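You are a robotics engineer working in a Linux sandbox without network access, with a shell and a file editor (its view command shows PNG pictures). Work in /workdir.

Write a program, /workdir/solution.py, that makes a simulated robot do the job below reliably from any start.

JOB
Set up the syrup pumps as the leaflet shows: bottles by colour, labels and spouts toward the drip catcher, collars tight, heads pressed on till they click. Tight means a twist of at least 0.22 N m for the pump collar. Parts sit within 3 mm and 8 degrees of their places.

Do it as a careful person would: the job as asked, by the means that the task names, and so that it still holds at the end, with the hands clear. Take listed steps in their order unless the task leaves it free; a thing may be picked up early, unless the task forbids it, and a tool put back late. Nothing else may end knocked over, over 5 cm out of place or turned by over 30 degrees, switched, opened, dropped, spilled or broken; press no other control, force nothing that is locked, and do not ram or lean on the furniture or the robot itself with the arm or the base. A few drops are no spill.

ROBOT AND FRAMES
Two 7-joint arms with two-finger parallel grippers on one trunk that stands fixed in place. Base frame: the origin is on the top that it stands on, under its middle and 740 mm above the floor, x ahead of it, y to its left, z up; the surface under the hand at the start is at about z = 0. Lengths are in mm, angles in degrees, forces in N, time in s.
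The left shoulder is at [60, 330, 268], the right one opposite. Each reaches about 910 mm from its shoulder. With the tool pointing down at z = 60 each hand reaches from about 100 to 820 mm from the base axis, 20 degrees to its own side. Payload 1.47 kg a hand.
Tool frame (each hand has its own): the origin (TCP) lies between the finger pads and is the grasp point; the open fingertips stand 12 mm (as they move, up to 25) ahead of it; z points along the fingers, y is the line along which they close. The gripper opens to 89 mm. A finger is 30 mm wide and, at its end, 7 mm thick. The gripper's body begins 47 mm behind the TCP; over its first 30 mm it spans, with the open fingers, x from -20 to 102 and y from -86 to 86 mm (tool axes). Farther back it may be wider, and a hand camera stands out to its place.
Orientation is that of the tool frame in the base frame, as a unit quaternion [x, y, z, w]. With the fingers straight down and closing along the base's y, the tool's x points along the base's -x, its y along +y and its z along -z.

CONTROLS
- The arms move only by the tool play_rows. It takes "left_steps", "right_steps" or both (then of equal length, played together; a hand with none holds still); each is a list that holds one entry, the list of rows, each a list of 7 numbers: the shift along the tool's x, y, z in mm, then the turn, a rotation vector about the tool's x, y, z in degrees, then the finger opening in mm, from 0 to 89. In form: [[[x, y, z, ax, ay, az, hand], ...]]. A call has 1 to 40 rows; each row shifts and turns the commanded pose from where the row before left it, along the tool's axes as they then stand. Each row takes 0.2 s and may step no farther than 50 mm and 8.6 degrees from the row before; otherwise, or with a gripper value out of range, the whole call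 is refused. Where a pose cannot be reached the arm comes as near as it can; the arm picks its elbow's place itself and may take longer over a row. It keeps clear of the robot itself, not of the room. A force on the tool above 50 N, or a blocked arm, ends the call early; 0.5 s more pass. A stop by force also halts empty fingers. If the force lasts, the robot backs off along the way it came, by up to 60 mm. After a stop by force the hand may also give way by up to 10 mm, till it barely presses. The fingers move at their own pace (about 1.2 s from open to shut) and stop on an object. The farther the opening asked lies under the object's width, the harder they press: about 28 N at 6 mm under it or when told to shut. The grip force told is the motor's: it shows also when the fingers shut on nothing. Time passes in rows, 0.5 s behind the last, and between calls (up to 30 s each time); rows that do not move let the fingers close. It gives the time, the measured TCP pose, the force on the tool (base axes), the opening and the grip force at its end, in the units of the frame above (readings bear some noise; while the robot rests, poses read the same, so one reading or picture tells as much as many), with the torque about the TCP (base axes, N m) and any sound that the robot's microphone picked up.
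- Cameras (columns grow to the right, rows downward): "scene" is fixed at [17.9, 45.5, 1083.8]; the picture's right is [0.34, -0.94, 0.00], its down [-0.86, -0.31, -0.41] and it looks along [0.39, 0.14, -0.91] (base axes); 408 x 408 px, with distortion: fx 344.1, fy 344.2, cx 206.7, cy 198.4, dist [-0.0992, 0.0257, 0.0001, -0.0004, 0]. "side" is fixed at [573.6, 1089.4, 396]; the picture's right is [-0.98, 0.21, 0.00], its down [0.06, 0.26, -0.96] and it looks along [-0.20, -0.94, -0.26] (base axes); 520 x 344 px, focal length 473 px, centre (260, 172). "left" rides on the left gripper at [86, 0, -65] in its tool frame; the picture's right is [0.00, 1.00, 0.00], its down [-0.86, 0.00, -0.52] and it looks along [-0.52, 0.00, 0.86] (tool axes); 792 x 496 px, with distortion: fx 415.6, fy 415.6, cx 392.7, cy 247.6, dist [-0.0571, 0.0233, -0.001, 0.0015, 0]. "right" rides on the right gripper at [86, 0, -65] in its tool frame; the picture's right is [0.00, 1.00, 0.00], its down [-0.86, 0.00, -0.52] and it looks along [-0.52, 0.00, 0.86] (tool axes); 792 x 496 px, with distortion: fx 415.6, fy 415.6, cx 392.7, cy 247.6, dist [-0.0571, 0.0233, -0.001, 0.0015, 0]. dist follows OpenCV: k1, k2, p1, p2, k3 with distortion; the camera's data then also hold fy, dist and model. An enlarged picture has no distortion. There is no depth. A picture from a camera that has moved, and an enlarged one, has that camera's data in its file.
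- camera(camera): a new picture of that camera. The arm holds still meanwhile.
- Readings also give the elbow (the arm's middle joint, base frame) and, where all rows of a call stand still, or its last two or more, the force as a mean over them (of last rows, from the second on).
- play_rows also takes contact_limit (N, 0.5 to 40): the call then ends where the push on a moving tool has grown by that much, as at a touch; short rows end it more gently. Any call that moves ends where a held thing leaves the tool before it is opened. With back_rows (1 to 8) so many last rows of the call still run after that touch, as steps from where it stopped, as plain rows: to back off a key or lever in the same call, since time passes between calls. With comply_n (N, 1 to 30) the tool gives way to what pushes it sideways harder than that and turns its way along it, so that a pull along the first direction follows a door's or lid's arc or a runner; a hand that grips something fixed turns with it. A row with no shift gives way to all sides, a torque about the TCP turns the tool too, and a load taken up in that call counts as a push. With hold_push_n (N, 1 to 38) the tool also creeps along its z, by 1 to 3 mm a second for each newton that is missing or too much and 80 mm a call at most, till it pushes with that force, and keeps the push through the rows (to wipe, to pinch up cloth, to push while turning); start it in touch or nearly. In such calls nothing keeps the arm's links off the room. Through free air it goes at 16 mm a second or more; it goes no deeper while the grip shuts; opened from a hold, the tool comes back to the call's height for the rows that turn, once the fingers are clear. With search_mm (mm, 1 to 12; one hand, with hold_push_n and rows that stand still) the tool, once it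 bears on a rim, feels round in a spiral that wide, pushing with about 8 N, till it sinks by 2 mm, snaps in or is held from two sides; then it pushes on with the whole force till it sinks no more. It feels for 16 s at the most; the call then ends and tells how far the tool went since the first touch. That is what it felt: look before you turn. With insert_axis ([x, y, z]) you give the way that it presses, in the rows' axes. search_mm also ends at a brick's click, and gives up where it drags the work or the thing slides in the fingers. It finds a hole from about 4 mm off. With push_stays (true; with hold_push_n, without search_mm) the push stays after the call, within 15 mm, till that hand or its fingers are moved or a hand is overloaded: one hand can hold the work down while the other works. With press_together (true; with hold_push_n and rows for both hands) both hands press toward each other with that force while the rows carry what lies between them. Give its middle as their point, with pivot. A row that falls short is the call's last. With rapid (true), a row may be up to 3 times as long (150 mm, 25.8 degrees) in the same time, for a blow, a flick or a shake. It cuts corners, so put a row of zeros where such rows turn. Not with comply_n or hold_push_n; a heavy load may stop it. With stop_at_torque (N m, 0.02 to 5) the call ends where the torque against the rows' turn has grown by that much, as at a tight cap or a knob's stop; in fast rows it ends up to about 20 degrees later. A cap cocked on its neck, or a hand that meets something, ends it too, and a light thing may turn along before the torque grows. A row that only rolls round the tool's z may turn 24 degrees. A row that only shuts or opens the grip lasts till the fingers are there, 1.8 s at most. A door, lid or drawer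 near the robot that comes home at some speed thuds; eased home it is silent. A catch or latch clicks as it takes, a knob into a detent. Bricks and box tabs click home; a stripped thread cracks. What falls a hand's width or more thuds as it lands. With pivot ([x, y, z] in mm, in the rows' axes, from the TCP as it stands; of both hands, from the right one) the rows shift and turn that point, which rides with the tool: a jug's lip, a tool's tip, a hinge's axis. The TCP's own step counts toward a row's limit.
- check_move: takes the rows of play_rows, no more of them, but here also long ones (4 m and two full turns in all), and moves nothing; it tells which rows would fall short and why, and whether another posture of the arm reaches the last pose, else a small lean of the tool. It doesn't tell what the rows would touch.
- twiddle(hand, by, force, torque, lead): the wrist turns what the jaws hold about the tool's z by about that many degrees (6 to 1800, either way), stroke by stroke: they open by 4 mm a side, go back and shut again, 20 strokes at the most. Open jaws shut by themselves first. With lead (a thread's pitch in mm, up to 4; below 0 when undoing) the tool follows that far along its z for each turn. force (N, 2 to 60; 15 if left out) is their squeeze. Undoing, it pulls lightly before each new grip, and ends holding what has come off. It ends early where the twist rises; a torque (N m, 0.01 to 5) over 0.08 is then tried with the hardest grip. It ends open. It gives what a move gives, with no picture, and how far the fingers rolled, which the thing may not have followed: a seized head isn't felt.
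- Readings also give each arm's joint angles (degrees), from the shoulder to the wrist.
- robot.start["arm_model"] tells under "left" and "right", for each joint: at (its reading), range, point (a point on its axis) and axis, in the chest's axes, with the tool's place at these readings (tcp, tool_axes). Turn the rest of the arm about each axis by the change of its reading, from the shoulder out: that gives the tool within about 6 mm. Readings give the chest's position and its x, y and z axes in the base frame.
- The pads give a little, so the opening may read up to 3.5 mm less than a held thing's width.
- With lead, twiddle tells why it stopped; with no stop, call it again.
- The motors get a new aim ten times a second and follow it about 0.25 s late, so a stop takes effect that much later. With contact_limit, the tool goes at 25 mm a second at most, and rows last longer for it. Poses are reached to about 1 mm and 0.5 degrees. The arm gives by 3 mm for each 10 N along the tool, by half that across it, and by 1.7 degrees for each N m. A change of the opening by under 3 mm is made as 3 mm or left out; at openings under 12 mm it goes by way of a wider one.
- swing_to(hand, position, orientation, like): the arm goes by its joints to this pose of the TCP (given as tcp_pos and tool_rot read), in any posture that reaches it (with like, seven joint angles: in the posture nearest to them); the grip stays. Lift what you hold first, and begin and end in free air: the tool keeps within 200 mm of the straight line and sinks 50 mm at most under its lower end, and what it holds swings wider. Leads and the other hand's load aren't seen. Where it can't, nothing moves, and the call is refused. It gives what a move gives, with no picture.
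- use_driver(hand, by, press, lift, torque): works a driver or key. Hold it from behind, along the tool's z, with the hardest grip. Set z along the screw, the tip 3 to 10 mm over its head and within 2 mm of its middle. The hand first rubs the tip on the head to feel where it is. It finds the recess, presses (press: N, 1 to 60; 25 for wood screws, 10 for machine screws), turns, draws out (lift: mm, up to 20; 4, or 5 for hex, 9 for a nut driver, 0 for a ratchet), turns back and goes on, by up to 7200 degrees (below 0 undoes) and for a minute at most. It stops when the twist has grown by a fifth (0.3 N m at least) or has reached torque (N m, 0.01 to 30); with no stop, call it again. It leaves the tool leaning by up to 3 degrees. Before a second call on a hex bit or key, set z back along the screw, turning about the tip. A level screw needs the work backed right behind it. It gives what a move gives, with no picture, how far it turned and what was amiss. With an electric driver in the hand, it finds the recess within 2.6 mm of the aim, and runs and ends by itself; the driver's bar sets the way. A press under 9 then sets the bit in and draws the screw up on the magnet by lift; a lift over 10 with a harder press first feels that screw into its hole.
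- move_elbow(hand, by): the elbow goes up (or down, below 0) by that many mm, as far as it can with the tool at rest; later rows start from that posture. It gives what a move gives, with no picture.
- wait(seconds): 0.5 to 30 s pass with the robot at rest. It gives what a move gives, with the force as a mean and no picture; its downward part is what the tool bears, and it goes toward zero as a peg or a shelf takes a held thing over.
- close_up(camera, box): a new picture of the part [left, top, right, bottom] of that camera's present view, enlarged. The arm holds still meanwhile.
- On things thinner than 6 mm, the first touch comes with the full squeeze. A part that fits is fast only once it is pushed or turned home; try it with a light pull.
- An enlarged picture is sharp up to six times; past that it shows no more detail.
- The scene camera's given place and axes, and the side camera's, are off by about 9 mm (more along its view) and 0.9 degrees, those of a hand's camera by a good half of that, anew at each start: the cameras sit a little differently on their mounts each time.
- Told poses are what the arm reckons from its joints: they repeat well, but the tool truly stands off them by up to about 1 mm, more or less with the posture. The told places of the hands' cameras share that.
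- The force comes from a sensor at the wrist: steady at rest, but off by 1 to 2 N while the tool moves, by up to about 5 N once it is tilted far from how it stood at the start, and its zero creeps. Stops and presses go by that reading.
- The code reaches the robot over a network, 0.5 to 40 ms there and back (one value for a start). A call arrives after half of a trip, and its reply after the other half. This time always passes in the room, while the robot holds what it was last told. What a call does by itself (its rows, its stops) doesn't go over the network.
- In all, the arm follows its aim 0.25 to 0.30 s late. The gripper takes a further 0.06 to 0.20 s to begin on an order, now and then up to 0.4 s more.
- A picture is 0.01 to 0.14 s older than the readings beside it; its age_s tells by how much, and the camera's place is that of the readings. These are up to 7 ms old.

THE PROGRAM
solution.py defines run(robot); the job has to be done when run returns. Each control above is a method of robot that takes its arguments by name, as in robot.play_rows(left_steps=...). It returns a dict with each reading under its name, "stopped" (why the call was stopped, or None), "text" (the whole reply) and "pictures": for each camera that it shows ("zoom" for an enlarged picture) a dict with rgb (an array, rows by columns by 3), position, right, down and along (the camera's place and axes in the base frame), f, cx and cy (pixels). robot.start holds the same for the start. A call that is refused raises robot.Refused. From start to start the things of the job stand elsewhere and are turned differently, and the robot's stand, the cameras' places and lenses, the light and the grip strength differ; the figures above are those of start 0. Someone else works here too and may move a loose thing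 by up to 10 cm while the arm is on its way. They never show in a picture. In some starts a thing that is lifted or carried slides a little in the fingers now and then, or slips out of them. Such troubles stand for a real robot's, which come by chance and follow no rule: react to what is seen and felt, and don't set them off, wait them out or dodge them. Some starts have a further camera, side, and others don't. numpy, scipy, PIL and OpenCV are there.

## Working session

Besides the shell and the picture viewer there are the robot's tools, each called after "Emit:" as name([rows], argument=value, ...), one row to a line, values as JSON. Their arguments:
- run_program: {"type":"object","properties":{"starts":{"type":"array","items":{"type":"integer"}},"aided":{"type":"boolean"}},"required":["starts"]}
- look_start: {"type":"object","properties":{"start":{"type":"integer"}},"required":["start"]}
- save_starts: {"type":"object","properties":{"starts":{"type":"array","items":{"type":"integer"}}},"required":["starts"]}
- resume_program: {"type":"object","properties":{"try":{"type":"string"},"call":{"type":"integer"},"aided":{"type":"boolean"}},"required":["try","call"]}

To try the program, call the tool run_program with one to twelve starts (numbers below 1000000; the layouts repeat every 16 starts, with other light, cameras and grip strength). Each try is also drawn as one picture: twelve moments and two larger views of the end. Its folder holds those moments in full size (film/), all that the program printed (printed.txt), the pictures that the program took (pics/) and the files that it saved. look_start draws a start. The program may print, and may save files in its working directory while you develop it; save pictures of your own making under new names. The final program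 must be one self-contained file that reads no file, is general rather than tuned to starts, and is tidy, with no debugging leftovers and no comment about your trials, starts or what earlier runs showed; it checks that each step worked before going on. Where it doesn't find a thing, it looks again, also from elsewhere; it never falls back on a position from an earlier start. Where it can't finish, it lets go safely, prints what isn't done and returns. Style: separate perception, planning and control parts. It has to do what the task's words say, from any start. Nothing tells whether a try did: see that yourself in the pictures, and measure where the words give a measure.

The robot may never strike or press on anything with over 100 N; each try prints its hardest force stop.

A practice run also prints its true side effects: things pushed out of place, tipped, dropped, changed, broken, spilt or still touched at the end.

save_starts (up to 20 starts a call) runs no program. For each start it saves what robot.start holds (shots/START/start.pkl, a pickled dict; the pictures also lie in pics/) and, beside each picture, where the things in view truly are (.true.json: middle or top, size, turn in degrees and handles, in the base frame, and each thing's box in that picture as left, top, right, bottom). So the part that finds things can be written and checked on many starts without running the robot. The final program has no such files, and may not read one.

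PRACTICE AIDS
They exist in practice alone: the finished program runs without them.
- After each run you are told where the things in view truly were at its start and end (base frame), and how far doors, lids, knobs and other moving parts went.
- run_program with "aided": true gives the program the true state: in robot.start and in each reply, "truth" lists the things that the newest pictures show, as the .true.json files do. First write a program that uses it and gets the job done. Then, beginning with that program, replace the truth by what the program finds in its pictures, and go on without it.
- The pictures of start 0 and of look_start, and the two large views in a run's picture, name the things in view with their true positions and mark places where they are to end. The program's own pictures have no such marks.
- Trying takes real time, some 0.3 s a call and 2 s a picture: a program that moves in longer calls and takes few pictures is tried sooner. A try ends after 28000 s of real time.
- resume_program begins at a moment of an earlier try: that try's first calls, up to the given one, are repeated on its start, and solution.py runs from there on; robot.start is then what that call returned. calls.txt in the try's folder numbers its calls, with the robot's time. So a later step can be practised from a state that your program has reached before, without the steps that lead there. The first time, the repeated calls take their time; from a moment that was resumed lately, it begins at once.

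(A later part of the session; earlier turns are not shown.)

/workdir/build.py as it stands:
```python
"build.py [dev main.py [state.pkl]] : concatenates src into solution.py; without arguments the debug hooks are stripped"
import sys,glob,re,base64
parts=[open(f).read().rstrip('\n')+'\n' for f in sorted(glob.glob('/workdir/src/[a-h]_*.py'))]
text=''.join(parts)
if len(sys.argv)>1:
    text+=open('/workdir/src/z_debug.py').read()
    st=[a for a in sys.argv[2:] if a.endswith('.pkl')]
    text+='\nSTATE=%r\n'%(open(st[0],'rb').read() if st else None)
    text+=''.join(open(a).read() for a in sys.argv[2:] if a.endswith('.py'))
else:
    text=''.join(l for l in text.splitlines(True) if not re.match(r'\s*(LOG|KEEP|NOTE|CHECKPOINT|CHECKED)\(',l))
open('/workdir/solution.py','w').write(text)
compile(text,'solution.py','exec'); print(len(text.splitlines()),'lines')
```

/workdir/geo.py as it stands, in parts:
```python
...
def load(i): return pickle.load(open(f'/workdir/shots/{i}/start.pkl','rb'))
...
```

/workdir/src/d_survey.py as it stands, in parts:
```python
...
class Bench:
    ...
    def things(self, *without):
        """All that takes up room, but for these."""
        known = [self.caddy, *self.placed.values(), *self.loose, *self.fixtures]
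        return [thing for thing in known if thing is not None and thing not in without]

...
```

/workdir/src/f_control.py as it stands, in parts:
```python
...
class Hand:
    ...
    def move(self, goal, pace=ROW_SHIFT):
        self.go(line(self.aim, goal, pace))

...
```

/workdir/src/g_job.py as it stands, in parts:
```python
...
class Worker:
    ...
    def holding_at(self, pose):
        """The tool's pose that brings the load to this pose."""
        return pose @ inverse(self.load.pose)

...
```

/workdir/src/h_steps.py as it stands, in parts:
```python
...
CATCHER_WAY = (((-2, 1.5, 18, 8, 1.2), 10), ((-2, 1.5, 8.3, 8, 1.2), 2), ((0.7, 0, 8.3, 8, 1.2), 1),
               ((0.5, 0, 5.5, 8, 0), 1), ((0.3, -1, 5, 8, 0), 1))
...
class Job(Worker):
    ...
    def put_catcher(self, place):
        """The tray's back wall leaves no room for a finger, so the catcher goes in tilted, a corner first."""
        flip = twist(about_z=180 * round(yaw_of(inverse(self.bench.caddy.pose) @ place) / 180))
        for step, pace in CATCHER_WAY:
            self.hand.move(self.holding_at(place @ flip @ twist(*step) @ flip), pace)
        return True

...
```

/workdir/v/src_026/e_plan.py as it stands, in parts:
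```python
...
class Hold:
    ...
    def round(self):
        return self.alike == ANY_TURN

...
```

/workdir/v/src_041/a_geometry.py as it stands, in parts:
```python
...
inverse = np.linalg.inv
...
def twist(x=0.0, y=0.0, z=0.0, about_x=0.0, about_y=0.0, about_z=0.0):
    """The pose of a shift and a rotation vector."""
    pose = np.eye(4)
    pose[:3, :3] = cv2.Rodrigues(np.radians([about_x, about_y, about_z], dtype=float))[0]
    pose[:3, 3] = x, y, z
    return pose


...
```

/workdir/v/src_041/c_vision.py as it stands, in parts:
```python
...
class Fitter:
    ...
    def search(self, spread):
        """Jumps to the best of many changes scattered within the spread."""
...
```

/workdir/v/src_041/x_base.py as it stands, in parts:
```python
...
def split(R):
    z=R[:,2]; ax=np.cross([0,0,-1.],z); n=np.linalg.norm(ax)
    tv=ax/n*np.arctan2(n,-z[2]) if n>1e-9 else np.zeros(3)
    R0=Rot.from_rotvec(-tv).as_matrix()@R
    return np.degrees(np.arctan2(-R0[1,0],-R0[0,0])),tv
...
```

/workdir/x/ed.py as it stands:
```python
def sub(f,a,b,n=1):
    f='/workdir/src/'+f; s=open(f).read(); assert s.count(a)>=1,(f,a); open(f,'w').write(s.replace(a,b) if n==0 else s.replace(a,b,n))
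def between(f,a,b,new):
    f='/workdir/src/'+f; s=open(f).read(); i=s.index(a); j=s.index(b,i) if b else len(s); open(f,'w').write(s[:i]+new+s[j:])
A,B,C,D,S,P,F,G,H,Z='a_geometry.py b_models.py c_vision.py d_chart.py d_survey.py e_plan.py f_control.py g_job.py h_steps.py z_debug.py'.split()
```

```bash
cd /workdir; for s in 2 8 0 5 3 15 12 6; do echo "== $s"; sed -n '/OFFSET/,$p' runs/045_start$s/log.txt | grep -E "OFFSET|placed|push|SETBACK|contact_limit': 6|plan|examined" | cut -c1-190 | head -12; done
```

```text
== 2
  v113 OFFSET (7 0 0)
  v118 placed catcher (((185.00 258.00 20.00) -123.00 2 (8.00 31.00)))
  v119 push [114.22 142.64  41.43] [121.49 153.77  41.43] 12.00 0
 #122 217s l 5r {'contact_limit': 6} at [121.5 153.4  42.7] F[ 0.  -0.5  0.2] T[-0.02  0.01  0.01] op 0.0/22.4 J[58, -27, 21, 175, 9, 42, -112] 
  v128 placed catcher (((188.00 262.00 17.00) -123.00 0 (8.00 25.00)))
== 8
  v94 OFFSET (-6 0 0)
  v99 placed catcher (((325.00 322.00 20.00) -56.00 2 (8.00 31.00)))
  v100 push [251.23 429.47  40.5 ] [257.88 419.6   40.5 ] 0.00 0
 #103 171s l 4r {'contact_limit': 6} at [256.8 419.3  39.9] F[-0.2  1.6  0.3] T[0.04 0.02 0.01] op 0.0/21.8 J[-44, -30, 31, 178, 30, 31, 137] 
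  v109 placed catcher (((327.00 318.00 17.00) -56.00 0 (8.00 25.00)))
== 0
  v93 OFFSET (0 -3.50 0)
  v98 placed catcher (((262.00 218.00 20.00) -29.00 8 (8.00 32.00)))
  v99 push [318.1  132.83  40.5 ] [325.04 145.4   40.5 ] 0.00 0
 #102 160s l 5r {'contact_limit': 6} at [324.8 145.   41.3] F[-0.2 -0.4 -0.3] T[ 0.03 -0.04  0.  ] op 0.0/22.9 J[37, -4, -2, 159, 0, 26, -145] 
  v107 placed catcher (((263.00 221.00 20.00) -27.00 7 (8.00 31.00)))
  v108 push [161.34 211.8   41.27] [167.66 223.23  41.27] 24.00 0
 #111 176s l 5r {'contact_limit': 6} at [167.2 223.7  40.6] F[ 0.7 -0.6  0.3] T[0.07 0.09 0.05] op 0.0/19.9 J[43, -25, 21, 175, -4, 50, -116] 
  v116 placed catcher (((264.00 223.00 17.00) -29.00 0 (8.00 25.00)))
== 5
  v102 OFFSET (0 2.50 0)
  v107 placed catcher (((371.00 233.00 20.00) 42.00 8 (8.00 31.00)))
  v107 SETBACK no catcher is to be seen within reach
  v169 examined [369.1  231.56   0.  ] True 3 ((catcher [[372.66 232.99  11.8 ] yaw -138.16 tilt 8.5 share 0.81 n 660]))
  v178 examined [406.88 265.51   0.  ] True 3 ((catcher [[378.65 238.12  11.7 ] yaw 41.84 tilt 8.5 share 0.76 n 660]))
  v187 examined [332.75 198.91   0.  ] True 3 ((catcher [[366.66 227.47  11.9 ] yaw 41.81 tilt 8.5 share 0.75 n 660]))
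  v196 examined [369.51 235.45  22.  ] False 3 ((catcher [[372.52 233.    11.64] yaw 41.80 tilt 8.0 share 0.84 n 660]))
  v205 examined [394.5  207.49   0.  ] False 3 ((catcher [[370.74 235.    12.25] yaw -138.60 tilt 0.0 share 0.74 n 660]))
  v214 examined [457.88 264.13   0.  ] False 3 ((catcher [[400.35 262.13  12.03] yaw -138.26 tilt 0.0 share 0.65 n 660]))
  v223 examined [331.12 150.85   0.  ] False 3 ((catcher [[340.72 208.07  12.01] yaw -138.26 tilt 0.0 share 0.59 n 660]))
  v277 examined [369.1  231.56   0.  ] True 3 ((catcher [[372.72 232.96  11.75] yaw -138.16 tilt 8.4 share 0.81 n 660]))
  v286 examined [406.88 265.51   0.  ] True 3 ((catcher [[378.75 238.31  11.79] yaw 41.82 tilt 8.6 share 0.76 n 660]))
== 3
  v95 OFFSET (3 -3 1.50)
  v100 placed catcher (((428.00 217.00 20.00) -155.00 8 (8.00 31.00)))
  v101 push [491.33 296.69  40.5 ] [497.73 282.2   40.5 ] 0.00 0
 #104 172s l 6r {'contact_limit': 6} at [495.6 285.7  40.9] F[-0.6  0.2  0.4] T[ 0.02 -0.06  0.  ] op 0.0/21.3 J[-30, 16, 35, 135, -17, 33, -131] {'stopped': 'row 6: touch'}
  v109 placed catcher (((429.00 215.00 17.00) -156.00 0 (8.00 25.00)))
== 15
  v96 OFFSET (-2.50 0 0)
  v101 placed catcher (((490.00 190.00 20.00) -55.00 2 (8.00 31.00)))
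  v102 push [565.88  82.97  40.5 ] [558.74  93.19  40.5 ] 0.00 0
 #105 174s l 5r {'contact_limit': 6} at [558.1  92.9  40. ] F[ 0.3 -0.3 -0.2] T[-0.03  0.02  0.01] op 0.0/23.0 J[-10, 38, 40, 107, -33, 47, -133] 
  v110 placed catcher (((487.00 194.00 17.00) -55.00 0 (8.00 25.00)))
== 12
  v97 OFFSET (12 -4 0)
  v102 placed catcher (((398.00 133.00 23.00) -33.00 0 (14.00 31.00)))
  v102 SETBACK the catcher is not on its seat
  v160 examined [402.94 129.65   0.  ] True 3 ((catcher [[398.71 131.9   14.42] yaw -33.54 tilt 0.0 share 0.87 n 660]))
  v161 push [507.95  59.6   40.5 ] [492.65  69.66  40.5 ] 0.00 0
 #164 286s l 7r {'contact_limit': 6} at [492.3  69.5  41.6] F[0.4 0.2 0.1] T[-0.08  0.01  0.  ] op 0.0/21.6 J[28, 23, 3, 120, -2, 37, -147] 
  v169 placed catcher (((388.00 141.00 20.00) -34.00 8 (8.00 32.00)))
  v170 push [437.75  52.37  40.5 ] [445.2   63.71  40.5 ] 0.00 0
 #173 301s l 5r {'contact_limit': 6} at [444.9  63.6  40. ] F[-0.1  0.3  0.2] T[-0.08 -0.01  0.  ] op 0.0/20.0 J[33, 18, 2, 129, -1, 33, -145] 
  v178 placed catcher (((390.00 144.00 20.00) -32.00 7 (8.00 31.00)))
  v179 push [289.33 152.81  40.5 ] [295.44 162.1   40.5 ] 0.00 0
 #182 317s l 4r {'contact_limit': 6} at [294.9 162.1  40.8] F[-0.2  0.3 -0.2] T[-0.04 -0.03  0.  ] op 0.0/22.5 J[40, -11, -5, 166, -2, 25, -142] 
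== 6
  v101 OFFSET (0 0 2)
  v106 placed catcher (((354.00 254.00 20.00) -49.00 7 (8.00 31.00)))
  v107 push [259.96 286.87  41.43] [265.4  291.54  41.43] 12.00 0
 #110 173s l 3r {'contact_limit': 6} at [264.6 291.5  40.3] F[-0.6  0.3  0.1] T[-0.05 -0.05 -0.01] op 0.0/20.7 J[24, -26, -8, 177, -26, 35, -141] 
  v115 placed catcher (((354.00 253.00 17.00) -50.00 0 (8.00 25.00)))
```

```bash
cd /workdir; python3 build.py; awk 'length>120{print FILENAME": "FNR": "length}' solution.py; python3 -m pyflakes solution.py 2>&1 | head; python3 build.py dev; rm -rf v/src_046; cp -r src v/src_046; df -h /workdir | tail -1
```

```text
2791 lines
solution.py: 1985: 121
python3.13: No module named pyflakes
2927 lines
/dev/vda        252G   20G   63G  24% /
```

```bash
cd /workdir/x; python3 -c "
from ed import *
sub(F,'with a slanted hand bit by bit, to lift the elbow where it sinks toward the things.','with a slanted hand bit by bit, to lift the elbow if it nears the things.')"; cd ..; python3 build.py dev; cp src/* v/src_046/ 2>/dev/null
```

```text
2927 lines
```

Emit:
run_program(starts=[128,129,130,131,132,133,134,135], aided=true)

```text
start 128: the program ran to its end; ended at 1291 s after 541 calls; force stops 0; side effects: none; picture: runs/046_start128/film.png
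truly, at the start (base frame, mm): syrup caddy middle [282.0, 255.0, 17.0], turned -29.0 degrees; drip catcher middle [350.0, -138.0, 9.0], turned -109.0 degrees; syrup bottle middle [450.0, 520.0, 64.0], turned 22.0 degrees; pump body middle [703.0, 416.0, 99.0], turned -158.0 degrees; pump spring middle [469.0, 153.0, 12.0], turned 165.0 degrees; syrup bottle middle [547.0, 492.0, 64.0], turned -101.0 degrees; pump body middle [642.0, 392.0, 99.0], turned -158.0 degrees; pump spring middle [380.0, 71.0, 12.0], turned 176.0 degrees; syrup bottle middle [325.0, 447.0, 64.0], turned -58.0 degrees; pump body middle [582.0, 368.0, 99.0], turned -158.0 degrees; pump spring middle [202.0, 125.0, 12.0], turned 64.0 degrees; pump collar middle [119.0, 165.0, 10.0], turned 163.0 degrees; pump collar middle [157.0, 84.0, 10.0], turned 109.0 degrees; pump collar middle [171.0, -63.0, 10.0], turned 52.0 degrees; pump head middle [290.0, 27.0, 14.0], turned -122.0 degrees; pump head middle [234.0, -92.0, 14.0], turned 136.0 degrees
truly, at the end (base frame, mm): syrup caddy middle [282.0, 255.0, 17.0], turned -29.0 degrees; drip catcher middle [263.0, 222.0, 17.0], turned -29.0 degrees; syrup bottle middle [224.0, 325.0, 74.0], turned -28.0 degrees; pump body middle [373.0, 242.0, 108.0], turned -176.0 degrees; pump spring middle [224.0, 325.0, 157.0], turned -179.0 degrees; syrup bottle middle [299.0, 284.0, 74.0], turned -29.0 degrees; pump body middle [299.0, 283.0, 108.0], turned 179.0 degrees; pump spring middle [299.0, 284.0, 157.0], turned -156.0 degrees; syrup bottle middle [372.0, 242.0, 74.0], turned -29.0 degrees; pump body middle [224.0, 324.0, 108.0], turned -162.0 degrees; pump spring middle [373.0, 241.0, 157.0], turned 109.0 degrees; pump collar middle [372.0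, 242.0, 135.0], turned -153.0 degrees; pump collar middle [224.0, 325.0, 135.0], turned 147.0 degrees; pump collar middle [299.0, 284.0, 135.0], turned 100.0 degrees; pump head middle [289.0, 266.0, 184.0], turned -28.0 degrees; pump head middle [213.0, 307.0, 184.0], turned -31.0 degrees
Setback: the fingers did not close on the catcher.

start 129: the program ran to its end; ended at 1174 s after 495 calls; force stops 0; side effects: none; picture: runs/046_start129/film.png
truly, at the start (base frame, mm): syrup caddy middle [424.0, 93.0, 17.0], turned -140.0 degrees; drip catcher middle [290.0, -148.0, 9.0], turned -135.0 degrees; syrup bottle middle [526.0, 479.0, 64.0], turned -120.0 degrees; pump body middle [642.0, 428.0, 99.0], turned -129.0 degrees; pump spring middle [270.0, 115.0, 12.0], turned 139.0 degrees; syrup bottle middle [611.0, 563.0, 64.0], turned 20.0 degrees; pump body middle [601.0, 377.0, 99.0], turned -129.0 degrees; pump spring middle [276.0, -40.0, 12.0], turned 57.0 degrees; syrup bottle middle [445.0, 427.0, 64.0], turned 68.0 degrees; pump body middle [560.0, 327.0, 99.0], turned -129.0 degrees; pump spring middle [441.0, -144.0, 12.0], turned -102.0 degrees; pump collar middle [197.0, 182.0, 10.0], turned -103.0 degrees; pump collar middle [40.0, 98.0, 10.0], turned -147.0 degrees; pump collar middle [78.0, -70.0, 10.0], turned 97.0 degrees; pump head middle [204.0, 25.0, 14.0], turned -136.0 degrees; pump head middle [217.0, -97.0, 14.0], turned -160.0 degrees
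truly, at the end (base frame, mm): syrup caddy middle [424.0, 93.0, 17.0], turned -140.0 degrees; drip catcher middle [400.0, 122.0, 17.0], turned -140.0 degrees; syrup bottle middle [511.0, 122.0, 74.0], turned -140.0 degrees; pump body middle [380.0, 13.0, 108.0], turned 174.0 degrees; pump spring middle [512.0, 121.0, 157.0], turned 163.0 degrees; syrup bottle middle [446.0, 68.0, 74.0], turned -140.0 degrees; pump body middle [446.0, 68.0, 108.0], turned -170.0 degrees; pump spring middle [447.0, 67.0, 157.0], turned 82.0 degrees; syrup bottle middle [380.0, 13.0, 74.0], turned -140.0 degrees; pump body middle [511.0, 122.0, 108.0], turned -155.0 degrees; pump spring middle [380.0, 12.0, 157.0], turned -91.0 degrees; pump collar middle [511.0, 122.0, 135.0], turned -89.0 degrees; pump collar middle [380.0, 13.0, 135.0], turned -98.0 degrees; pump collar middle [446.0, 68.0, 135.0], turned 126.0 degrees; pump head middle [498.0, 137.0, 184.0], turned -140.0 degrees; pump head middle [434.0, 83.0, 184.0], turned -141.0 degrees

start 130: the program ran to its end; ended at 1159 s after 490 calls; force stops 0; side effects: none; picture: runs/046_start130/film.png
truly, at the start (base frame, mm): syrup caddy middle [219.0, 241.0, 17.0], turned -123.0 degrees; drip catcher middle [255.0, -184.0, 9.0], turned -135.0 degrees; syrup bottle middle [380.0, 426.0, 64.0], turned -163.0 degrees; pump body middle [690.0, 282.0, 99.0], turned -149.0 degrees; pump spring middle [397.0, 0.0, 12.0], turned -7.0 degrees; syrup bottle middle [288.0, 499.0, 64.0], turned -95.0 degrees; pump body middle [634.0, 249.0, 99.0], turned -149.0 degrees; pump spring middle [129.0, 70.0, 12.0], turned -123.0 degrees; syrup bottle middle [393.0, 135.0, 64.0], turned -131.0 degrees; pump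 body middle [578.0, 216.0, 99.0], turned -149.0 degrees; pump spring middle [317.0, 16.0, 12.0], turned 115.0 degrees; pump collar middle [345.0, 67.0, 10.0], turned 28.0 degrees; pump collar middle [103.0, 7.0, 10.0], turned 37.0 degrees; pump collar middle [58.0, -113.0, 10.0], turned -155.0 degrees; pump head middle [249.0, -76.0, 14.0], turned -112.0 degrees; pump head middle [154.0, -106.0, 14.0], turned -130.0 degrees
truly, at the end (base frame, mm): syrup caddy middle [219.0, 241.0, 17.0], turned -123.0 degrees; drip catcher middle [188.0, 262.0, 17.0], turned -123.0 degrees; syrup bottle middle [294.0, 295.0, 74.0], turned -123.0 degrees; pump body middle [201.0, 152.0, 108.0], turned 163.0 degrees; pump spring middle [246.0, 223.0, 157.0], turned 6.0 degrees; syrup bottle middle [247.0, 223.0, 74.0], turned -124.0 degrees; pump body middle [294.0, 295.0, 108.0], turned -151.0 degrees; pump spring middle [201.0, 152.0, 157.0], turned -95.0 degrees; syrup bottle middle [201.0, 153.0, 74.0], turned -123.0 degrees; pump body middle [246.0, 223.0, 108.0], turned -166.0 degrees; pump collar middle [247.0, 223.0, 135.0], turned 31.0 degrees; pump collar middle [201.0, 153.0, 135.0], turned -4.0 degrees; pump collar middle [294.0, 295.0, 135.0], turned -79.0 degrees; pump head middle [229.0, 234.0, 184.0], turned -123.0 degrees; pump head middle [183.0, 162.0, 184.0], turned -121.0 degrees; pump head middle [277.0, 306.0, 184.0], turned -122.0 degrees

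start 131: the program ran to its end; ended at 1478 s after 689 calls; force stops 0; side effects: none; picture: runs/046_start131/film.png
truly, at the start (base frame, mm): syrup caddy middle [444.0, 181.0, 17.0], turned -156.0 degrees; drip catcher middle [325.0, -113.0, 9.0], turned -135.0 degrees; syrup bottle middle [410.0, 453.0, 64.0], turned -5.0 degrees; pump body middle [719.0, 392.0, 99.0], turned -137.0 degrees; pump spring middle [186.0, 228.0, 12.0], turned 21.0 degrees; syrup bottle middle [715.0, 598.0, 64.0], turned -125.0 degrees; pump body middle [671.0, 348.0, 99.0], turned -137.0 degrees; pump spring middle [302.0, 250.0, 12.0], turned 72.0 degrees; syrup bottle middle [509.0, 386.0, 64.0], turned -48.0 degrees; pump body middle [623.0, 304.0, 99.0], turned -137.0 degrees; pump spring middle [35.0, 163.0, 12.0], turned -126.0 degrees; pump collar middle [195.0, 127.0, 10.0], turned 101.0 degrees; pump collar middle [100.0, 133.0, 10.0], turned -39.0 degrees; pump collar middle [116.0, 55.0, 10.0], turned -85.0 degrees; pump head middle [282.0, 43.0, 14.0], turned -151.0 degrees; pump head middle [204.0, -38.0, 14.0], turned -170.0 degrees
truly, at the end (base frame, mm): syrup caddy middle [444.0, 181.0, 17.0], turned -156.0 degrees; drip catcher middle [429.0, 217.0, 17.0], turned -156.0 degrees; syrup bottle middle [536.0, 186.0, 74.0], turned -156.0 degrees; pump body middle [380.0, 117.0, 108.0], turned -170.0 degrees; pump spring middle [535.0, 185.0, 157.0], turned 30.0 degrees; syrup bottle middle [457.0, 152.0, 74.0], turned -158.0 degrees; pump body middle [535.0, 186.0, 108.0], turned -157.0 degrees; pump spring middle [457.0, 152.0, 157.0], turned 74.0 degrees; syrup bottle middle [380.0, 117.0, 74.0], turned -156.0 degrees; pump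 body middle [457.0, 151.0, 108.0], turned -154.0 degrees; pump spring middle [380.0, 117.0, 157.0], turned -70.0 degrees; pump collar middle [457.0, 152.0, 135.0], turned 128.0 degrees; pump collar middle [380.0, 117.0, 135.0], turned 0.0 degrees; pump collar middle [536.0, 186.0, 135.0], turned -47.0 degrees; pump head middle [526.0, 204.0, 184.0], turned -156.0 degrees; pump head middle [449.0, 170.0, 184.0], turned -156.0 degrees
Setback: the left arm was stopped (stopped in row 5 (left hand): the held thing left the tool).
Setback: the fingers did not close on the spring.
Setback: the left arm was stopped (stopped in row 13 (left hand): the held thing left the tool).

start 132: the program ran to its end; ended at 1065 s after 457 calls; force stops 1, the hardest at 50 N; side effects: none; picture: runs/046_start132/film.png
truly, at the start (base frame, mm): syrup caddy middle [365.0, 234.0, 17.0], turned -5.0 degrees; drip catcher middle [343.0, -111.0, 9.0], turned -132.0 degrees; syrup bottle middle [551.0, 471.0, 64.0], turned 52.0 degrees; pump body middle [732.0, 355.0, 99.0], turned -122.0 degrees; pump spring middle [517.0, 80.0, 12.0], turned -77.0 degrees; syrup bottle middle [751.0, 533.0, 64.0], turned -53.0 degrees; pump body middle [698.0, 300.0, 99.0], turned -122.0 degrees; pump spring middle [237.0, -129.0, 12.0], turned 163.0 degrees; syrup bottle middle [427.0, 457.0, 64.0], turned 115.0 degrees; pump body middle [663.0, 245.0, 99.0], turned -122.0 degrees; pump spring middle [141.0, 184.0, 12.0], turned -125.0 degrees; pump collar middle [221.0, 94.0, 10.0], turned -103.0 degrees; pump collar middle [80.0, 136.0, 10.0], turned -22.0 degrees; pump collar middle [144.0, -62.0, 10.0], turned 42.0 degrees; pump head middle [318.0, 2.0, 14.0],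 turned -137.0 degrees; pump head middle [213.0, -8.0, 14.0], turned -61.0 degrees
truly, at the end (base frame, mm): syrup caddy middle [365.0, 234.0, 17.0], turned -5.0 degrees; drip catcher middle [363.0, 195.0, 17.0], turned 175.0 degrees; syrup bottle middle [284.0, 273.0, 74.0], turned -4.0 degrees; pump body middle [454.0, 259.0, 108.0], turned -139.0 degrees; pump spring middle [284.0, 273.0, 157.0], turned -70.0 degrees; syrup bottle middle [368.0, 266.0, 74.0], turned -5.0 degrees; pump body middle [284.0, 273.0, 108.0], turned -141.0 degrees; pump spring middle [369.0, 266.0, 157.0], turned -142.0 degrees; syrup bottle middle [453.0, 260.0, 74.0], turned -5.0 degrees; pump body middle [368.0, 266.0, 108.0], turned -124.0 degrees; pump spring middle [454.0, 260.0, 157.0], turned -70.0 degrees; pump collar middle [368.0, 266.0, 135.0], turned -73.0 degrees; pump collar middle [453.0, 260.0, 135.0], turned 37.0 degrees; pump collar middle [284.0, 273.0, 135.0], turned 91.0 degrees; pump head middle [282.0, 253.0, 184.0], turned -4.0 degrees; pump head middle [366.0, 246.0, 184.0], turned -5.0 degrees

start 133: the program ran to its end; ended at 1286 s after 558 calls; force stops 1, the hardest at 50 N; side effects: none; picture: runs/046_start133/film.png
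truly, at the start (base frame, mm): syrup caddy middle [394.0, 207.0, 17.0], turned -138.0 degrees; drip catcher middle [295.0, -147.0, 9.0], turned 41.0 degrees; syrup bottle middle [593.0, 452.0, 64.0], turned 49.0 degrees; pump body middle [716.0, 374.0, 99.0], turned -127.0 degrees; pump spring middle [266.0, 321.0, 12.0], turned -26.0 degrees; syrup bottle middle [559.0, 532.0, 64.0], turned 62.0 degrees; pump body middle [677.0, 322.0, 99.0], turned -127.0 degrees; pump spring middle [521.0, 133.0, 12.0], turned -51.0 degrees; syrup bottle middle [446.0, 448.0, 64.0], turned -93.0 degrees; pump body middle [639.0, 270.0, 99.0], turned -127.0 degrees; pump spring middle [257.0, 59.0, 12.0], turned 178.0 degrees; pump collar middle [155.0, 251.0, 10.0], turned 133.0 degrees; pump collar middle [182.0, 139.0, 10.0], turned -21.0 degrees; pump collar middle [22.0, 101.0, 10.0], turned -103.0 degrees; pump head middle [387.0, -5.0, 14.0], turned 80.0 degrees; pump head middle [240.0, -37.0, 14.0], turned -174.0 degrees
truly, at the end (base frame, mm): syrup caddy middle [394.0, 207.0, 17.0], turned -138.0 degrees; drip catcher middle [367.0, 235.0, 17.0], turned 42.0 degrees; syrup bottle middle [479.0, 239.0, 74.0], turned -138.0 degrees; pump body middle [353.0, 126.0, 108.0], turned -174.0 degrees; pump spring middle [353.0, 127.0, 157.0], turned -60.0 degrees; syrup bottle middle [416.0, 183.0, 74.0], turned -138.0 degrees; pump body middle [480.0, 240.0, 108.0], turned -138.0 degrees; pump spring middle [417.0, 183.0, 157.0], turned -60.0 degrees; syrup bottle middle [353.0, 126.0, 74.0], turned -138.0 degrees; pump body middle [417.0, 182.0, 108.0], turned -142.0 degrees; pump spring middle [479.0, 240.0, 157.0], turned -142.0 degrees; pump collar middle [353.0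, 126.0, 135.0], turned 118.0 degrees; pump collar middle [416.0, 183.0, 135.0], turned 10.0 degrees; pump collar middle [479.0, 239.0, 135.0], turned -30.0 degrees; pump head middle [466.0, 254.0, 184.0], turned -138.0 degrees; pump head middle [403.0, 197.0, 184.0], turned -138.0 degrees
Setback: the left arm was stopped (stopped in row 4 (left hand): the force on the tool passed its limit at 50 N (the readings are from after the stop)).

start 134: the program ran to its end; ended at 1250 s after 522 calls; force stops 0; side effects: none; picture: runs/046_start134/film.png
truly, at the start (base frame, mm): syrup caddy middle [382.0, 278.0, 17.0], turned -49.0 degrees; drip catcher middle [346.0, -102.0, 9.0], turned -123.0 degrees; syrup bottle middle [612.0, 557.0, 64.0], turned 169.0 degrees; pump body middle [748.0, 387.0, 99.0], turned -124.0 degrees; pump spring middle [185.0, 134.0, 12.0], turned 60.0 degrees; syrup bottle middle [818.0, 474.0, 64.0], turned 177.0 degrees; pump body middle [711.0, 334.0, 99.0], turned -124.0 degrees; pump spring middle [502.0, 28.0, 12.0], turned 88.0 degrees; syrup bottle middle [494.0, 361.0, 64.0], turned 69.0 degrees; pump body middle [675.0, 280.0, 99.0], turned -124.0 degrees; pump spring middle [189.0, 224.0, 12.0], turned 79.0 degrees; pump collar middle [303.0, 47.0, 10.0], turned -128.0 degrees; pump collar middle [101.0, 72.0, 10.0], turned 35.0 degrees; pump collar middle [158.0, 34.0, 10.0], turned 152.0 degrees; pump head middle [279.0, -28.0, 14.0], turned -130.0 degrees; pump head middle [201.0, -56.0, 14.0], turned 116.0 degrees
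truly, at the end (base frame, mm): syrup caddy middle [382.0, 278.0, 17.0], turned -49.0 degrees; drip catcher middle [354.0, 252.0, 17.0], turned -49.0 degrees; syrup bottle middle [352.0, 364.0, 74.0], turned -48.0 degrees; pump body middle [463.0, 234.0, 108.0], turned -142.0 degrees; pump spring middle [353.0, 364.0, 157.0], turned 128.0 degrees; syrup bottle middle [408.0, 299.0, 74.0], turned -49.0 degrees; pump body middle [352.0, 364.0, 108.0], turned -62.0 degrees; pump spring middle [408.0, 299.0, 157.0], turned 114.0 degrees; syrup bottle middle [463.0, 234.0, 74.0], turned -49.0 degrees; pump body middle [407.0, 298.0, 108.0], turned -122.0 degrees; pump spring middle [463.0, 234.0, 157.0], turned 99.0 degrees; pump collar middle [408.0, 299.0, 135.0], turned -98.0 degrees; pump collar middle [463.0, 234.0, 135.0], turned 110.0 degrees; pump collar middle [352.0, 364.0, 135.0], turned -135.0 degrees; pump head middle [392.0, 286.0, 184.0], turned -51.0 degrees; pump head middle [337.0, 351.0, 184.0], turned -49.0 degrees

start 135: the program ran to its end; ended at 1204 s after 491 calls; force stops 0; side effects: none; picture: runs/046_start135/film.png
truly, at the start (base frame, mm): syrup caddy middle [380.0, 199.0, 17.0], turned -119.0 degrees; drip catcher middle [359.0, -91.0, 9.0], turned -127.0 degrees; syrup bottle middle [572.0, 399.0, 64.0], turned 52.0 degrees; pump body middle [751.0, 353.0, 99.0], turned -139.0 degrees; pump spring middle [551.0, 297.0, 12.0], turned -28.0 degrees; syrup bottle middle [504.0, 529.0, 64.0], turned 109.0 degrees; pump body middle [702.0, 310.0, 99.0], turned -139.0 degrees; pump spring middle [596.0, 212.0, 12.0], turned -100.0 degrees; syrup bottle middle [458.0, 430.0, 64.0], turned 51.0 degrees;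 pump body middle [653.0, 268.0, 99.0], turned -139.0 degrees; pump spring middle [158.0, 258.0, 12.0], turned 157.0 degrees; pump collar middle [108.0, 149.0, 10.0], turned -60.0 degrees; pump collar middle [151.0, -2.0, 10.0], turned 2.0 degrees; pump collar middle [167.0, -170.0, 10.0], turned -176.0 degrees; pump head middle [311.0, 2.0, 14.0], turned -140.0 degrees; pump head middle [219.0, 70.0, 14.0], turned -162.0 degrees
truly, at the end (base frame, mm): syrup caddy middle [380.0, 199.0, 17.0], turned -119.0 degrees; drip catcher middle [346.0, 218.0, 17.0], turned -119.0 degrees; syrup bottle middle [450.0, 258.0, 74.0], turned -119.0 degrees; pump body middle [368.0, 108.0, 108.0], turned 180.0 degrees; pump spring middle [408.0, 182.0, 157.0], turned -45.0 degrees; syrup bottle middle [408.0, 183.0, 74.0], turned -119.0 degrees; pump body middle [449.0, 258.0, 108.0], turned -151.0 degrees; pump spring middle [449.0, 258.0, 157.0], turned -100.0 degrees; syrup bottle middle [367.0, 108.0, 74.0], turned -119.0 degrees; pump body middle [408.0, 182.0, 108.0], turned -151.0 degrees; pump spring middle [367.0, 108.0, 157.0], turned 145.0 degrees; pump collar middle [367.0, 108.0, 135.0], turned -37.0 degrees; pump collar middle [408.0, 183.0, 135.0], turned 35.0 degrees; pump collar middle [450.0, 258.0, 135.0], turned -125.0 degrees; pump head middle [391.0, 192.0, 184.0], turned -119.0 degrees; pump head middle [432.0, 268.0, 184.0], turned -120.0 degrees
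```

```bash
cd /workdir; for s in 128 129 130 131 132 133 134 135; do echo "== $s"; grep -E "END|SETBACK|limit at 50" runs/046_start$s/log.txt | cut -c1-260; grep "fastened" runs/046_start$s/log.txt | tail -1 | cut -c1-150; done; echo; grep -n -B14 -A4 "SETBACK" runs/046_start133/log.txt | cut -c1-250
```

```text
== 128
  v87 SETBACK the fingers did not close on the catcher
  v541 END () 0
  v539 fastened (((289.00 266.00 184.00) -28.00 0 (170.00 198.00)))
== 129
  v495 END () 0
  v493 fastened (((434.00 83.00 184.00) -141.00 0 (170.00 198.00)))
== 130
  v490 END () 0
  v488 fastened (((183.00 162.00 184.00) -121.00 0 (169.00 198.00)))
== 131
  v90 SETBACK the left arm was stopped (stopped in row 5 (left hand): the held thing left the tool)
  v373 SETBACK the fingers did not close on the spring
  v593 SETBACK the left arm was stopped (stopped in row 13 (left hand): the held thing left the tool)
  v689 END () 0
  v687 fastened (((449.00 170.00 184.00) -156.00 0 (170.00 198.00)))
== 132
 #452 1056s l 2r  at [451.6 258.8 221.7] F[-0.2 -0.1  1.7] T[-0.02 -0.07  0.01] op 0.0/21.8 J[5, -14, 5, 133, 1, 60, -6] {'stopped': 'row 2: passed its limit at 50 N (the readings are from after the stop)', 'heard': 'snap'}
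  v457 END () 0
  v455 fastened (((366.00 246.00 184.00) -5.00 0 (170.00 198.00)))
== 133
 #102 164s l 4r  at [367.7 239.2  43.7] F[-2.7  1.2  2.3] T[-0.13 -0.08 -0.05] op 50.1/24.3 J[-7, -8, 26, 164, 26, 17, -143] {'stopped': 'row 4: passed its limit at 50 N (the readings are from after the stop)'}
  v102 SETBACK the left arm was stopped (stopped in row 4 (left hand): the force on the tool passed its limit at 50 N (the readings are from after the stop))
  v558 END () 0
  v556 fastened (((403.00 197.00 184.00) -138.00 0 (170.00 198.00)))
== 134
  v522 END () 0
  v520 fastened (((392.00 286.00 184.00) -51.00 0 (170.00 198.00)))
== 135
  v491 END () 0
  v489 fastened (((391.00 192.00 184.00) -119.00 0 (170.00 198.00)))

62-  v90 sight catcher [[ 296.56 -146.23    0.  ] yaw 41.20 tilt 0.0 share 0.94 n 195] [ 1.37 -0.7   0.    0.   -0.    0.14]
63- #91 146s l 2r  at [ 297.9 -145.5   84.9] F[ 0.2  0.4 -0.2] T[-0.06  0.03  0.  ] op 66.0/0.0 J[25, 29, 43, 112, -26, 49, -58] 
64- #92 149s l 14r {'contact_limit': 6} at [ 297.7 -145.3   29.8] F[-0.3  0.6 -0.4] T[-0.08 -0.02  0.  ] op 66.0/0.0 J[28, 35, 38, 112, -32, 43, -54] 
65- #93 151s l 1r  at [ 298.1 -145.3   30. ] F[-0.3  1.   0.8] T[-0.05 -0.06  0.01] op 50.1/23.9 J[28, 35, 38, 112, -32, 43, -54] 
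66- #94 152s l 4r  at [ 298.2 -145.2   69.9] F[-0.2  0.2 -1.8] T[-0.03 -0.03 -0.01] op 50.1/24.2 J[26, 31, 41, 112, -28, 47, -57] 
67-  v95 in hand catcher [[ 296.65 -146.55   40.22] yaw 41.25 tilt 0.1 share 0.98 n 152] [ 0.55 -0.07 -0.51 -0.02 -0.03  0.01] (((296.00 -147.00 48.00) 41.00 0 (40.00 57.00)))
68- #97 158s l 24r  at [369.7 237.1  69.9] F[-0.1  0.4 -1.7] T[-0.06 -0.02  0.  ] op 50.1/24.4 J[-14, -12, 32, 158, 10, 33, -128] 
69-  v98 in hand catcher [[368.21 236.06  40.34] yaw 42.12 tilt 0.5 share 0.97 n 154] [ 0.07 -0.   -0.09 -0.03  0.02  0.01] (((367.00 236.00 48.00) 42.00 1 (38.00 57.00)))
70-  v98 sight station [[394.68 207.37  -0.  ] yaw -137.99 tilt 0.0 share 0.96 n 77] [-1.09  0.7  -0.   -0.   -0.    0.05]
71-  v98 sight caddy [[394.68 207.37  -0.  ] yaw -137.99 tilt 0.0 share 0.96 n 77] [-0.  0. -0. -0. -0. -0.]
72- #99 159s l 3r  at [370.9 240.5  55.2] F[ 0.   0.4 -1.6] T[-0.05  0.   -0.01] op 50.1/24.0 J[-9, -11, 28, 164, 23, 20, -140] 
73- #100 161s l 6r  at [371.1 239.4  45.3] F[-0.2 -0.5 -1.6] T[ 0.07 -0.03  0.01] op 50.1/24.0 J[-9, -8, 28, 164, 22, 17, -139] 
74- #101 163s l 5r  at [368.1 239.1  45.7] F[ 0.   0.6 -1.6] T[-0.08  0.   -0.01] op 50.1/23.1 J[-8, -9, 28, 164, 23, 18, -140] 
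75- #102 164s l 4r  at [367.7 239.2  43.7] F[-2.7  1.2  2.3] T[-0.13 -0.08 -0.05] op 50.1/24.3 J[-7, -8, 26, 164, 26, 17, -143] {'stopped': 'row 4: passed its limit at 50 N (the readings are from after the stop)'}
76:  v102 SETBACK the left arm was stopped (stopped in row 4 (left hand): the force on the tool passed its limit at 50 N (the readings are from after the stop))
77- #103 165s l 3r  at [367.5 239.   72.3] F[-0.4  0.6 -1.7] T[-0.08 -0.05 -0.01] op 50.1/23.6 J[-7, -16, 25, 164, 26, 25, -142] 
78- #105 171s l 24r  at [ 298.  -145.    69.1] F[-0.1  0.6 -1.8] T[-0.09 -0.02  0.  ] op 50.1/23.4 J[26, 31, 41, 112, -28, 47, -57] 
79- #106 173s l 9r {'contact_limit': 4} at [ 298.2 -145.    35.2] F[-0.2  0.3 -1.4] T[-0.04 -0.03  0.  ] op 50.1/24.2 J[28, 35, 38, 112, -31, 44, -55] 
80- #107 174s l 3r {'contact_limit': 4} at [ 298.5 -145.5   29.8] F[-0.4  0.6  0.1] T[ 0.02 -0.11  0.02] op 50.1/23.8 J[28, 35, 38, 112, -31, 43, -54] {'stopped': 'row 3: touch'}
```

```bash
cd /workdir; cat > x/q42.py <<'EOF'
import re,glob,collections,numpy as np
R=collections.defaultdict(list)
for f in sorted(glob.glob('/workdir/runs/03[349]_start*/log.txt')+glob.glob('/workdir/runs/04[0356]_start*/log.txt')):
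    plan=None
    for l in open(f):
        if m:=re.search(r'plan <([a-z]+?)(red|green|orange)? \[([^]]*)\] -?\d+> (left|right) t-?\d+ l(\d+) \[([^]]*)\]',l):
            z=float(m[3].split()[2]); plan=(m[1],m[4],int(m[5]),z+float(m[6].split()[2])) if abs(z)<.6 else None
        elif 'SETBACK' in l or ' step ' in l: plan=None
        elif plan and (m:=re.search(r"\{'contact_limit': 6\} at \[([^]]*)\]",l)):
            if 'stopped' not in l: R[plan[0]].append((float(m[1].split()[2])-plan[3],f.split('/')[-2],plan[1],plan[2]))
            plan=None
for k,v in R.items():
    d=np.array([x[0] for x in v]); print(k,len(d),np.percentile(d,[0,2,10,50,90,98,100]).round(1),[(round(x[0],1),*x[1:]) for x in sorted(v)[:4]])
EOF
python3 x/q42.py; sed -n 56,62p runs/046_start133/log.txt | cut -c1-200; for f in runs/04[056]_start*/log.txt runs/03[49]_start*/log.txt; do grep -B3 -m1 "sight catcher.* 1\?[0-9]\.[0-9]*\] yaw.*" $f >/dev/null; grep -B4 -m1 "placed catcher" $f | head -1 | grep -oE "F\[[^]]*\]" ; done | tr -d 'F[]' | awk '{print sqrt($1*$1+$2*$2+($3+1.7)^2)}' | sort -n | awk '{a[NR]=$1} END{print NR, a[int(NR/2)], a[int(NR*.9)], a[NR-2], a[NR-1], a[NR]}'
```

```text
catcher 67 [-2.2 -1.8 -0.4  0.5  1.2  1.8  3.7] [(-2.2, '046_start133', 'left', 0), (-2.0, '039_start95', 'left', 0), (-1.4, '033_start71', 'left', 0), (-1.4, '040_start101', 'left', 0)]
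bottle 161 [-2.2 -1.5 -1.  -0.2  0.5  1.   1.4] [(-2.2, '040_start103', 'left', 0), (-1.6, '040_start100', 'left', 0), (-1.5, '034_start72', 'left', 0), (-1.5, '043_start125', 'left', 0)]
collar 161 [-0.8 -0.5 -0.1  0.4  1.   1.5  1.8] [(-0.8, '040_start100', 'left', 0), (-0.8, '046_start129', 'left', 12), (-0.7, '033_start65', 'left', 12), (-0.5, '034_start78', 'left', 12)]
spring 127 [-3.1 -1.9 -0.5  0.2  0.8  1.   1.4] [(-3.1, '043_start127', 'left', 0), (-2.3, '040_start101', 'left', 0), (-2.2, '040_start99', 'left', 0), (-1.6, '034_start73', 'left', 12)]
head 104 [-1.1 -0.8 -0.5  0.5  1.1  1.5  1.9] [(-1.1, '046_start134', 'left', 24), (-0.8, '034_start76', 'left', 0), (-0.8, '034_start77', 'left', 24), (-0.8, '039_start88', 'left', 0)]
  == checkpoint 83
  v83 step ((put in (catcher 1)))
 #85 133s l 15r  at [366.2 587.3 400.5] F[-0.1  0.4 -0.1] T[-0.05 -0.01  0.  ] op 88.8/0.0 J[-149, 27, 128, 102, -21, 95, -26] 
 #86 136s l 0r {'swing': 1} at [366.4 587.  400.4] F[-0.4  0.3  0.1] T[-0.05 -0.05  0.  ] op 88.8/0.0 J[-40, -13, 0, 103, 0, 91, -46] 
  v87 plan <catcher [ 295. -147.    0.] 41> left t0 l0 [-0.  0. 32.] 1 4.43
 #89 145s l 39r  at [ 296.7 -145.   103.8] F[-0.2  0.4 -0.1] T[-0.06 -0.02  0.  ] op 66.0/0.0 J[24, 27, 44, 111, -24, 51, -59] 
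  v90 sight catcher [[ 296.56 -146.23    0.  ] yaw 41.20 tilt 0.0 share 0.94 n 195] [ 1.37 -0.7   0.    0.   -0.    0.14]
32 3.52278 8.19146 11.6125 12.3734 13.7873
```

```bash
cd /workdir; cat > x/q43.py <<'EOF'
import re,glob,collections,numpy as np
out=[]
for f in sorted(glob.glob('/workdir/runs/03[0-49]_start*/log.txt')+glob.glob('/workdir/runs/04[036]_start*/log.txt')):
    L=open(f).read().splitlines()
    for i,l in enumerate(L):
        if ' plan <catcher' in l: plan=re.search(r'(t-?\d+ l\d+ \[[^]]*\])',l)[1]; name='catcher'
        elif ' plan <' in l: name=None
        if 'sight caddy' in l and name=='catcher':
            rows=[x for x in L[i+1:i+6] if x.startswith(' #')]
            if len(rows)<4 or ' l0 ' not in plan: continue
            g=lambda x,k:np.array(re.search(k+r'\[([^]]*)\]',x)[1].replace(',',' ').split(),float)
            out.append((g(rows[3],'at ')[2],f.split('/')[-2],plan,[(g(x,'at ')[2].item(),g(x,'F')[2].item(),round(float(np.hypot(*g(x,'F')[:2])),1)) for x in rows[2:5]],g(rows[3],'J')[[3,5]],'STOP' if any('50 N' in x for x in rows) else ''))
for o in sorted(out,key=lambda o:o[0])[:26]: print(*o[1:])
print(len(out))
EOF
python3 x/q43.py
```

```text
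033_start71 t0 l0 [-0.  0. 32.] [(45.2, -1.3, 0.4), (43.4, -1.2, 0.4), (43.3, 2.3, 1.6)] [169.  14.] 
032_start53 t0 l0 [-0.  0. 32.] [(45.2, 0.2, 2.1), (43.6, 3.1, 4.5), (43.5, 4.6, 2.8)] [165.  17.] 
039_start92 t0 l0 [-0.  0. 32.] [(46.2, -0.3, 3.2), (43.6, -0.5, 2.8), (43.5, 1.0, 3.4)] [147.  30.] 
046_start133 t0 l0 [-0.  0. 32.] [(45.7, -1.6, 0.6), (43.7, 2.3, 3.0)] [164.  17.] STOP
033_start67 t0 l0 [-0.  0. 32.] [(46.4, -1.5, 0.8), (44.0, -1.4, 0.1), (43.7, -0.8, 0.5)] [151.  21.] 
031_start22 t0 l0 [-0.  0. 32.] [(46.2, -1.5, 0.6), (44.1, 0.7, 1.3), (44.0, -0.2, 1.7)] [166.  20.] 
040_start101 t0 l0 [-0.  0. 32.] [(45.3, -2.1, 0.4), (44.1, 2.2, 1.8), (43.9, 4.3, 1.6)] [164.  18.] 
032_start56 t0 l0 [-70.   0.  32.] [(45.0, -1.6, 0.3), (44.4, 0.1, 1.9), (44.2, -1.0, 3.3)] [165.  20.] 
039_start88 t0 l0 [-70.   0.  32.] [(45.9, -2.0, 2.6), (44.4, -0.9, 2.8), (44.2, -0.3, 4.6)] [165.  19.] 
039_start93 t0 l0 [-0.  0. 32.] [(47.3, -1.9, 0.5), (44.4, -1.9, 0.4), (43.9, 0.0, 3.3)] [114.  52.] 
043_start120 t0 l0 [-70.   0.  32.] [(45.0, -1.1, 2.4), (44.5, -1.9, 0.4)] [165.  19.] STOP
032_start58 t0 l0 [-0.  0. 32.] [(47.6, -1.6, 0.9), (44.6, -1.5, 0.3), (45.0, -1.3, 0.9)] [147.  32.] 
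032_start62 t0 l0 [-0.  0. 32.] [(47.5, -1.8, 0.4), (44.6, -1.6, 0.4), (43.9, -1.7, 0.3)] [143.  32.] 
034_start76 t0 l0 [-0.  0. 32.] [(47.5, -1.7, 0.1), (44.6, -1.8, 0.4), (44.3, -1.9, 0.4)] [147.  30.] 
040_start97 t0 l0 [-0.  0. 32.] [(47.2, -1.3, 0.3), (44.6, -1.4, 0.4), (44.1, -1.2, 0.6)] [151.  18.] 
031_start3 t0 l0 [-0.  0. 32.] [(47.2, -1.5, 0.1), (44.7, -1.5, 0.1), (44.4, -1.4, 2.1)] [151.  21.] 
034_start74 t0 l0 [-0.  0. 32.] [(47.4, -1.8, 0.2), (44.7, -1.0, 0.4), (44.5, -0.9, 1.6)] [147.  32.] 
043_start120 t180 l0 [-70.  -0.  32.] [(45.7, -1.4, 2.9), (44.7, -2.4, 1.0), (44.5, -1.1, 3.3)] [164.  22.] 
043_start123 t0 l0 [-0.  0. 32.] [(47.3, -1.5, 1.8), (44.7, -1.6, 0.9), (43.9, -1.3, 0.4)] [153.  33.] 
046_start128 t0 l0 [-0.  0. 32.] [(47.1, -1.9, 0.5), (44.7, -1.1, 3.2), (44.7, -1.0, 3.5)] [176.  30.] 
046_start135 t0 l0 [-0.  0. 32.] [(48.3, -1.1, 0.6), (44.7, -1.5, 0.5), (45.1, -0.4, 2.2)] [169.  15.] 
031_start21 t0 l0 [-0.  0. 32.] [(47.9, -0.8, 0.8), (44.8, -1.3, 0.8), (44.5, -0.8, 2.5)] [164.  19.] 
039_start95 t0 l0 [-70.   0.  32.] [(46.6, -1.8, 0.5), (44.8, 4.1, 4.6), (44.8, 7.5, 7.1)] [116.  43.] 
030_start21 t0 l0 [-0.  0. 32.] [(47.6, -0.9, 1.1), (44.9, -1.4, 0.4), (45.4, -0.3, 3.0)] [165.  18.] 
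031_start1 t0 l0 [-0.  0. 32.] [(47.2, -1.7, 0.3), (44.9, -1.7, 0.4), (44.6, -1.5, 0.4)] [151.  18.] 
032_start52 t0 l0 [-0.  0. 32.] [(47.9, -1.4, 0.3), (44.9, -1.4, 0.5), (44.5, -0.7, 2.9)] [151.  45.] 
70
```

```bash
cd /workdir/x; python3 - <<'EOF'
from ed import *
sub(H,'''        for step, pace in CATCHER_WAY:
            self.hand.move(self.holding_at(place @ flip @ twist(*step) @ flip), pace)
''','''        least = CATCHER_WAY[-1][0][2] + (self.plan.held - inverse(self.load.pose))[2, 3]    # a deep grip ends higher
        for (x, y, z, *turn), pace in CATCHER_WAY:
            self.hand.move(self.holding_at(place @ flip @ twist(x, y, max(z, min(least, 7.5)), *turn) @ flip), pace)
''')
EOF
cd ..; for f in runs/0[234]*_start*/printed.txt; do n=$(grep -c "left the tool" $f); [ $n -gt 0 ] && echo -n "$(basename $(dirname $f)):$n "; done; echo; ls runs | cut -d_ -f1 | sort | uniq -c | tail -22 | tr '\n' ' '
```

```text
026_start16:2 029_start25:2 030_start21:1 030_start22:2 030_start30:3 031_start22:2 031_start25:1 031_start3:2 031_start40:1 032_start48:1 032_start58:3 033_start70:1 034_start72:1 034_start75:1 034_start76:1 035_start80:3 035_start83:2 035_start85:1 039_start88:2 039_start90:1 039_start92:2 040_start101:1 040_start102:1 040_start99:1 041_start105:2 041_start111:1 043_start101:2 043_start102:1 043_start120:2 046_start131:2 
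      2 025       4 026       1 027       1 028      12 029      12 030      12 031      12 032       8 033       8 034       8 035       1 036       1 037       1 038       8 039       8 040       8 041       1 042       8 043       1 044       8 045       8 046 
```

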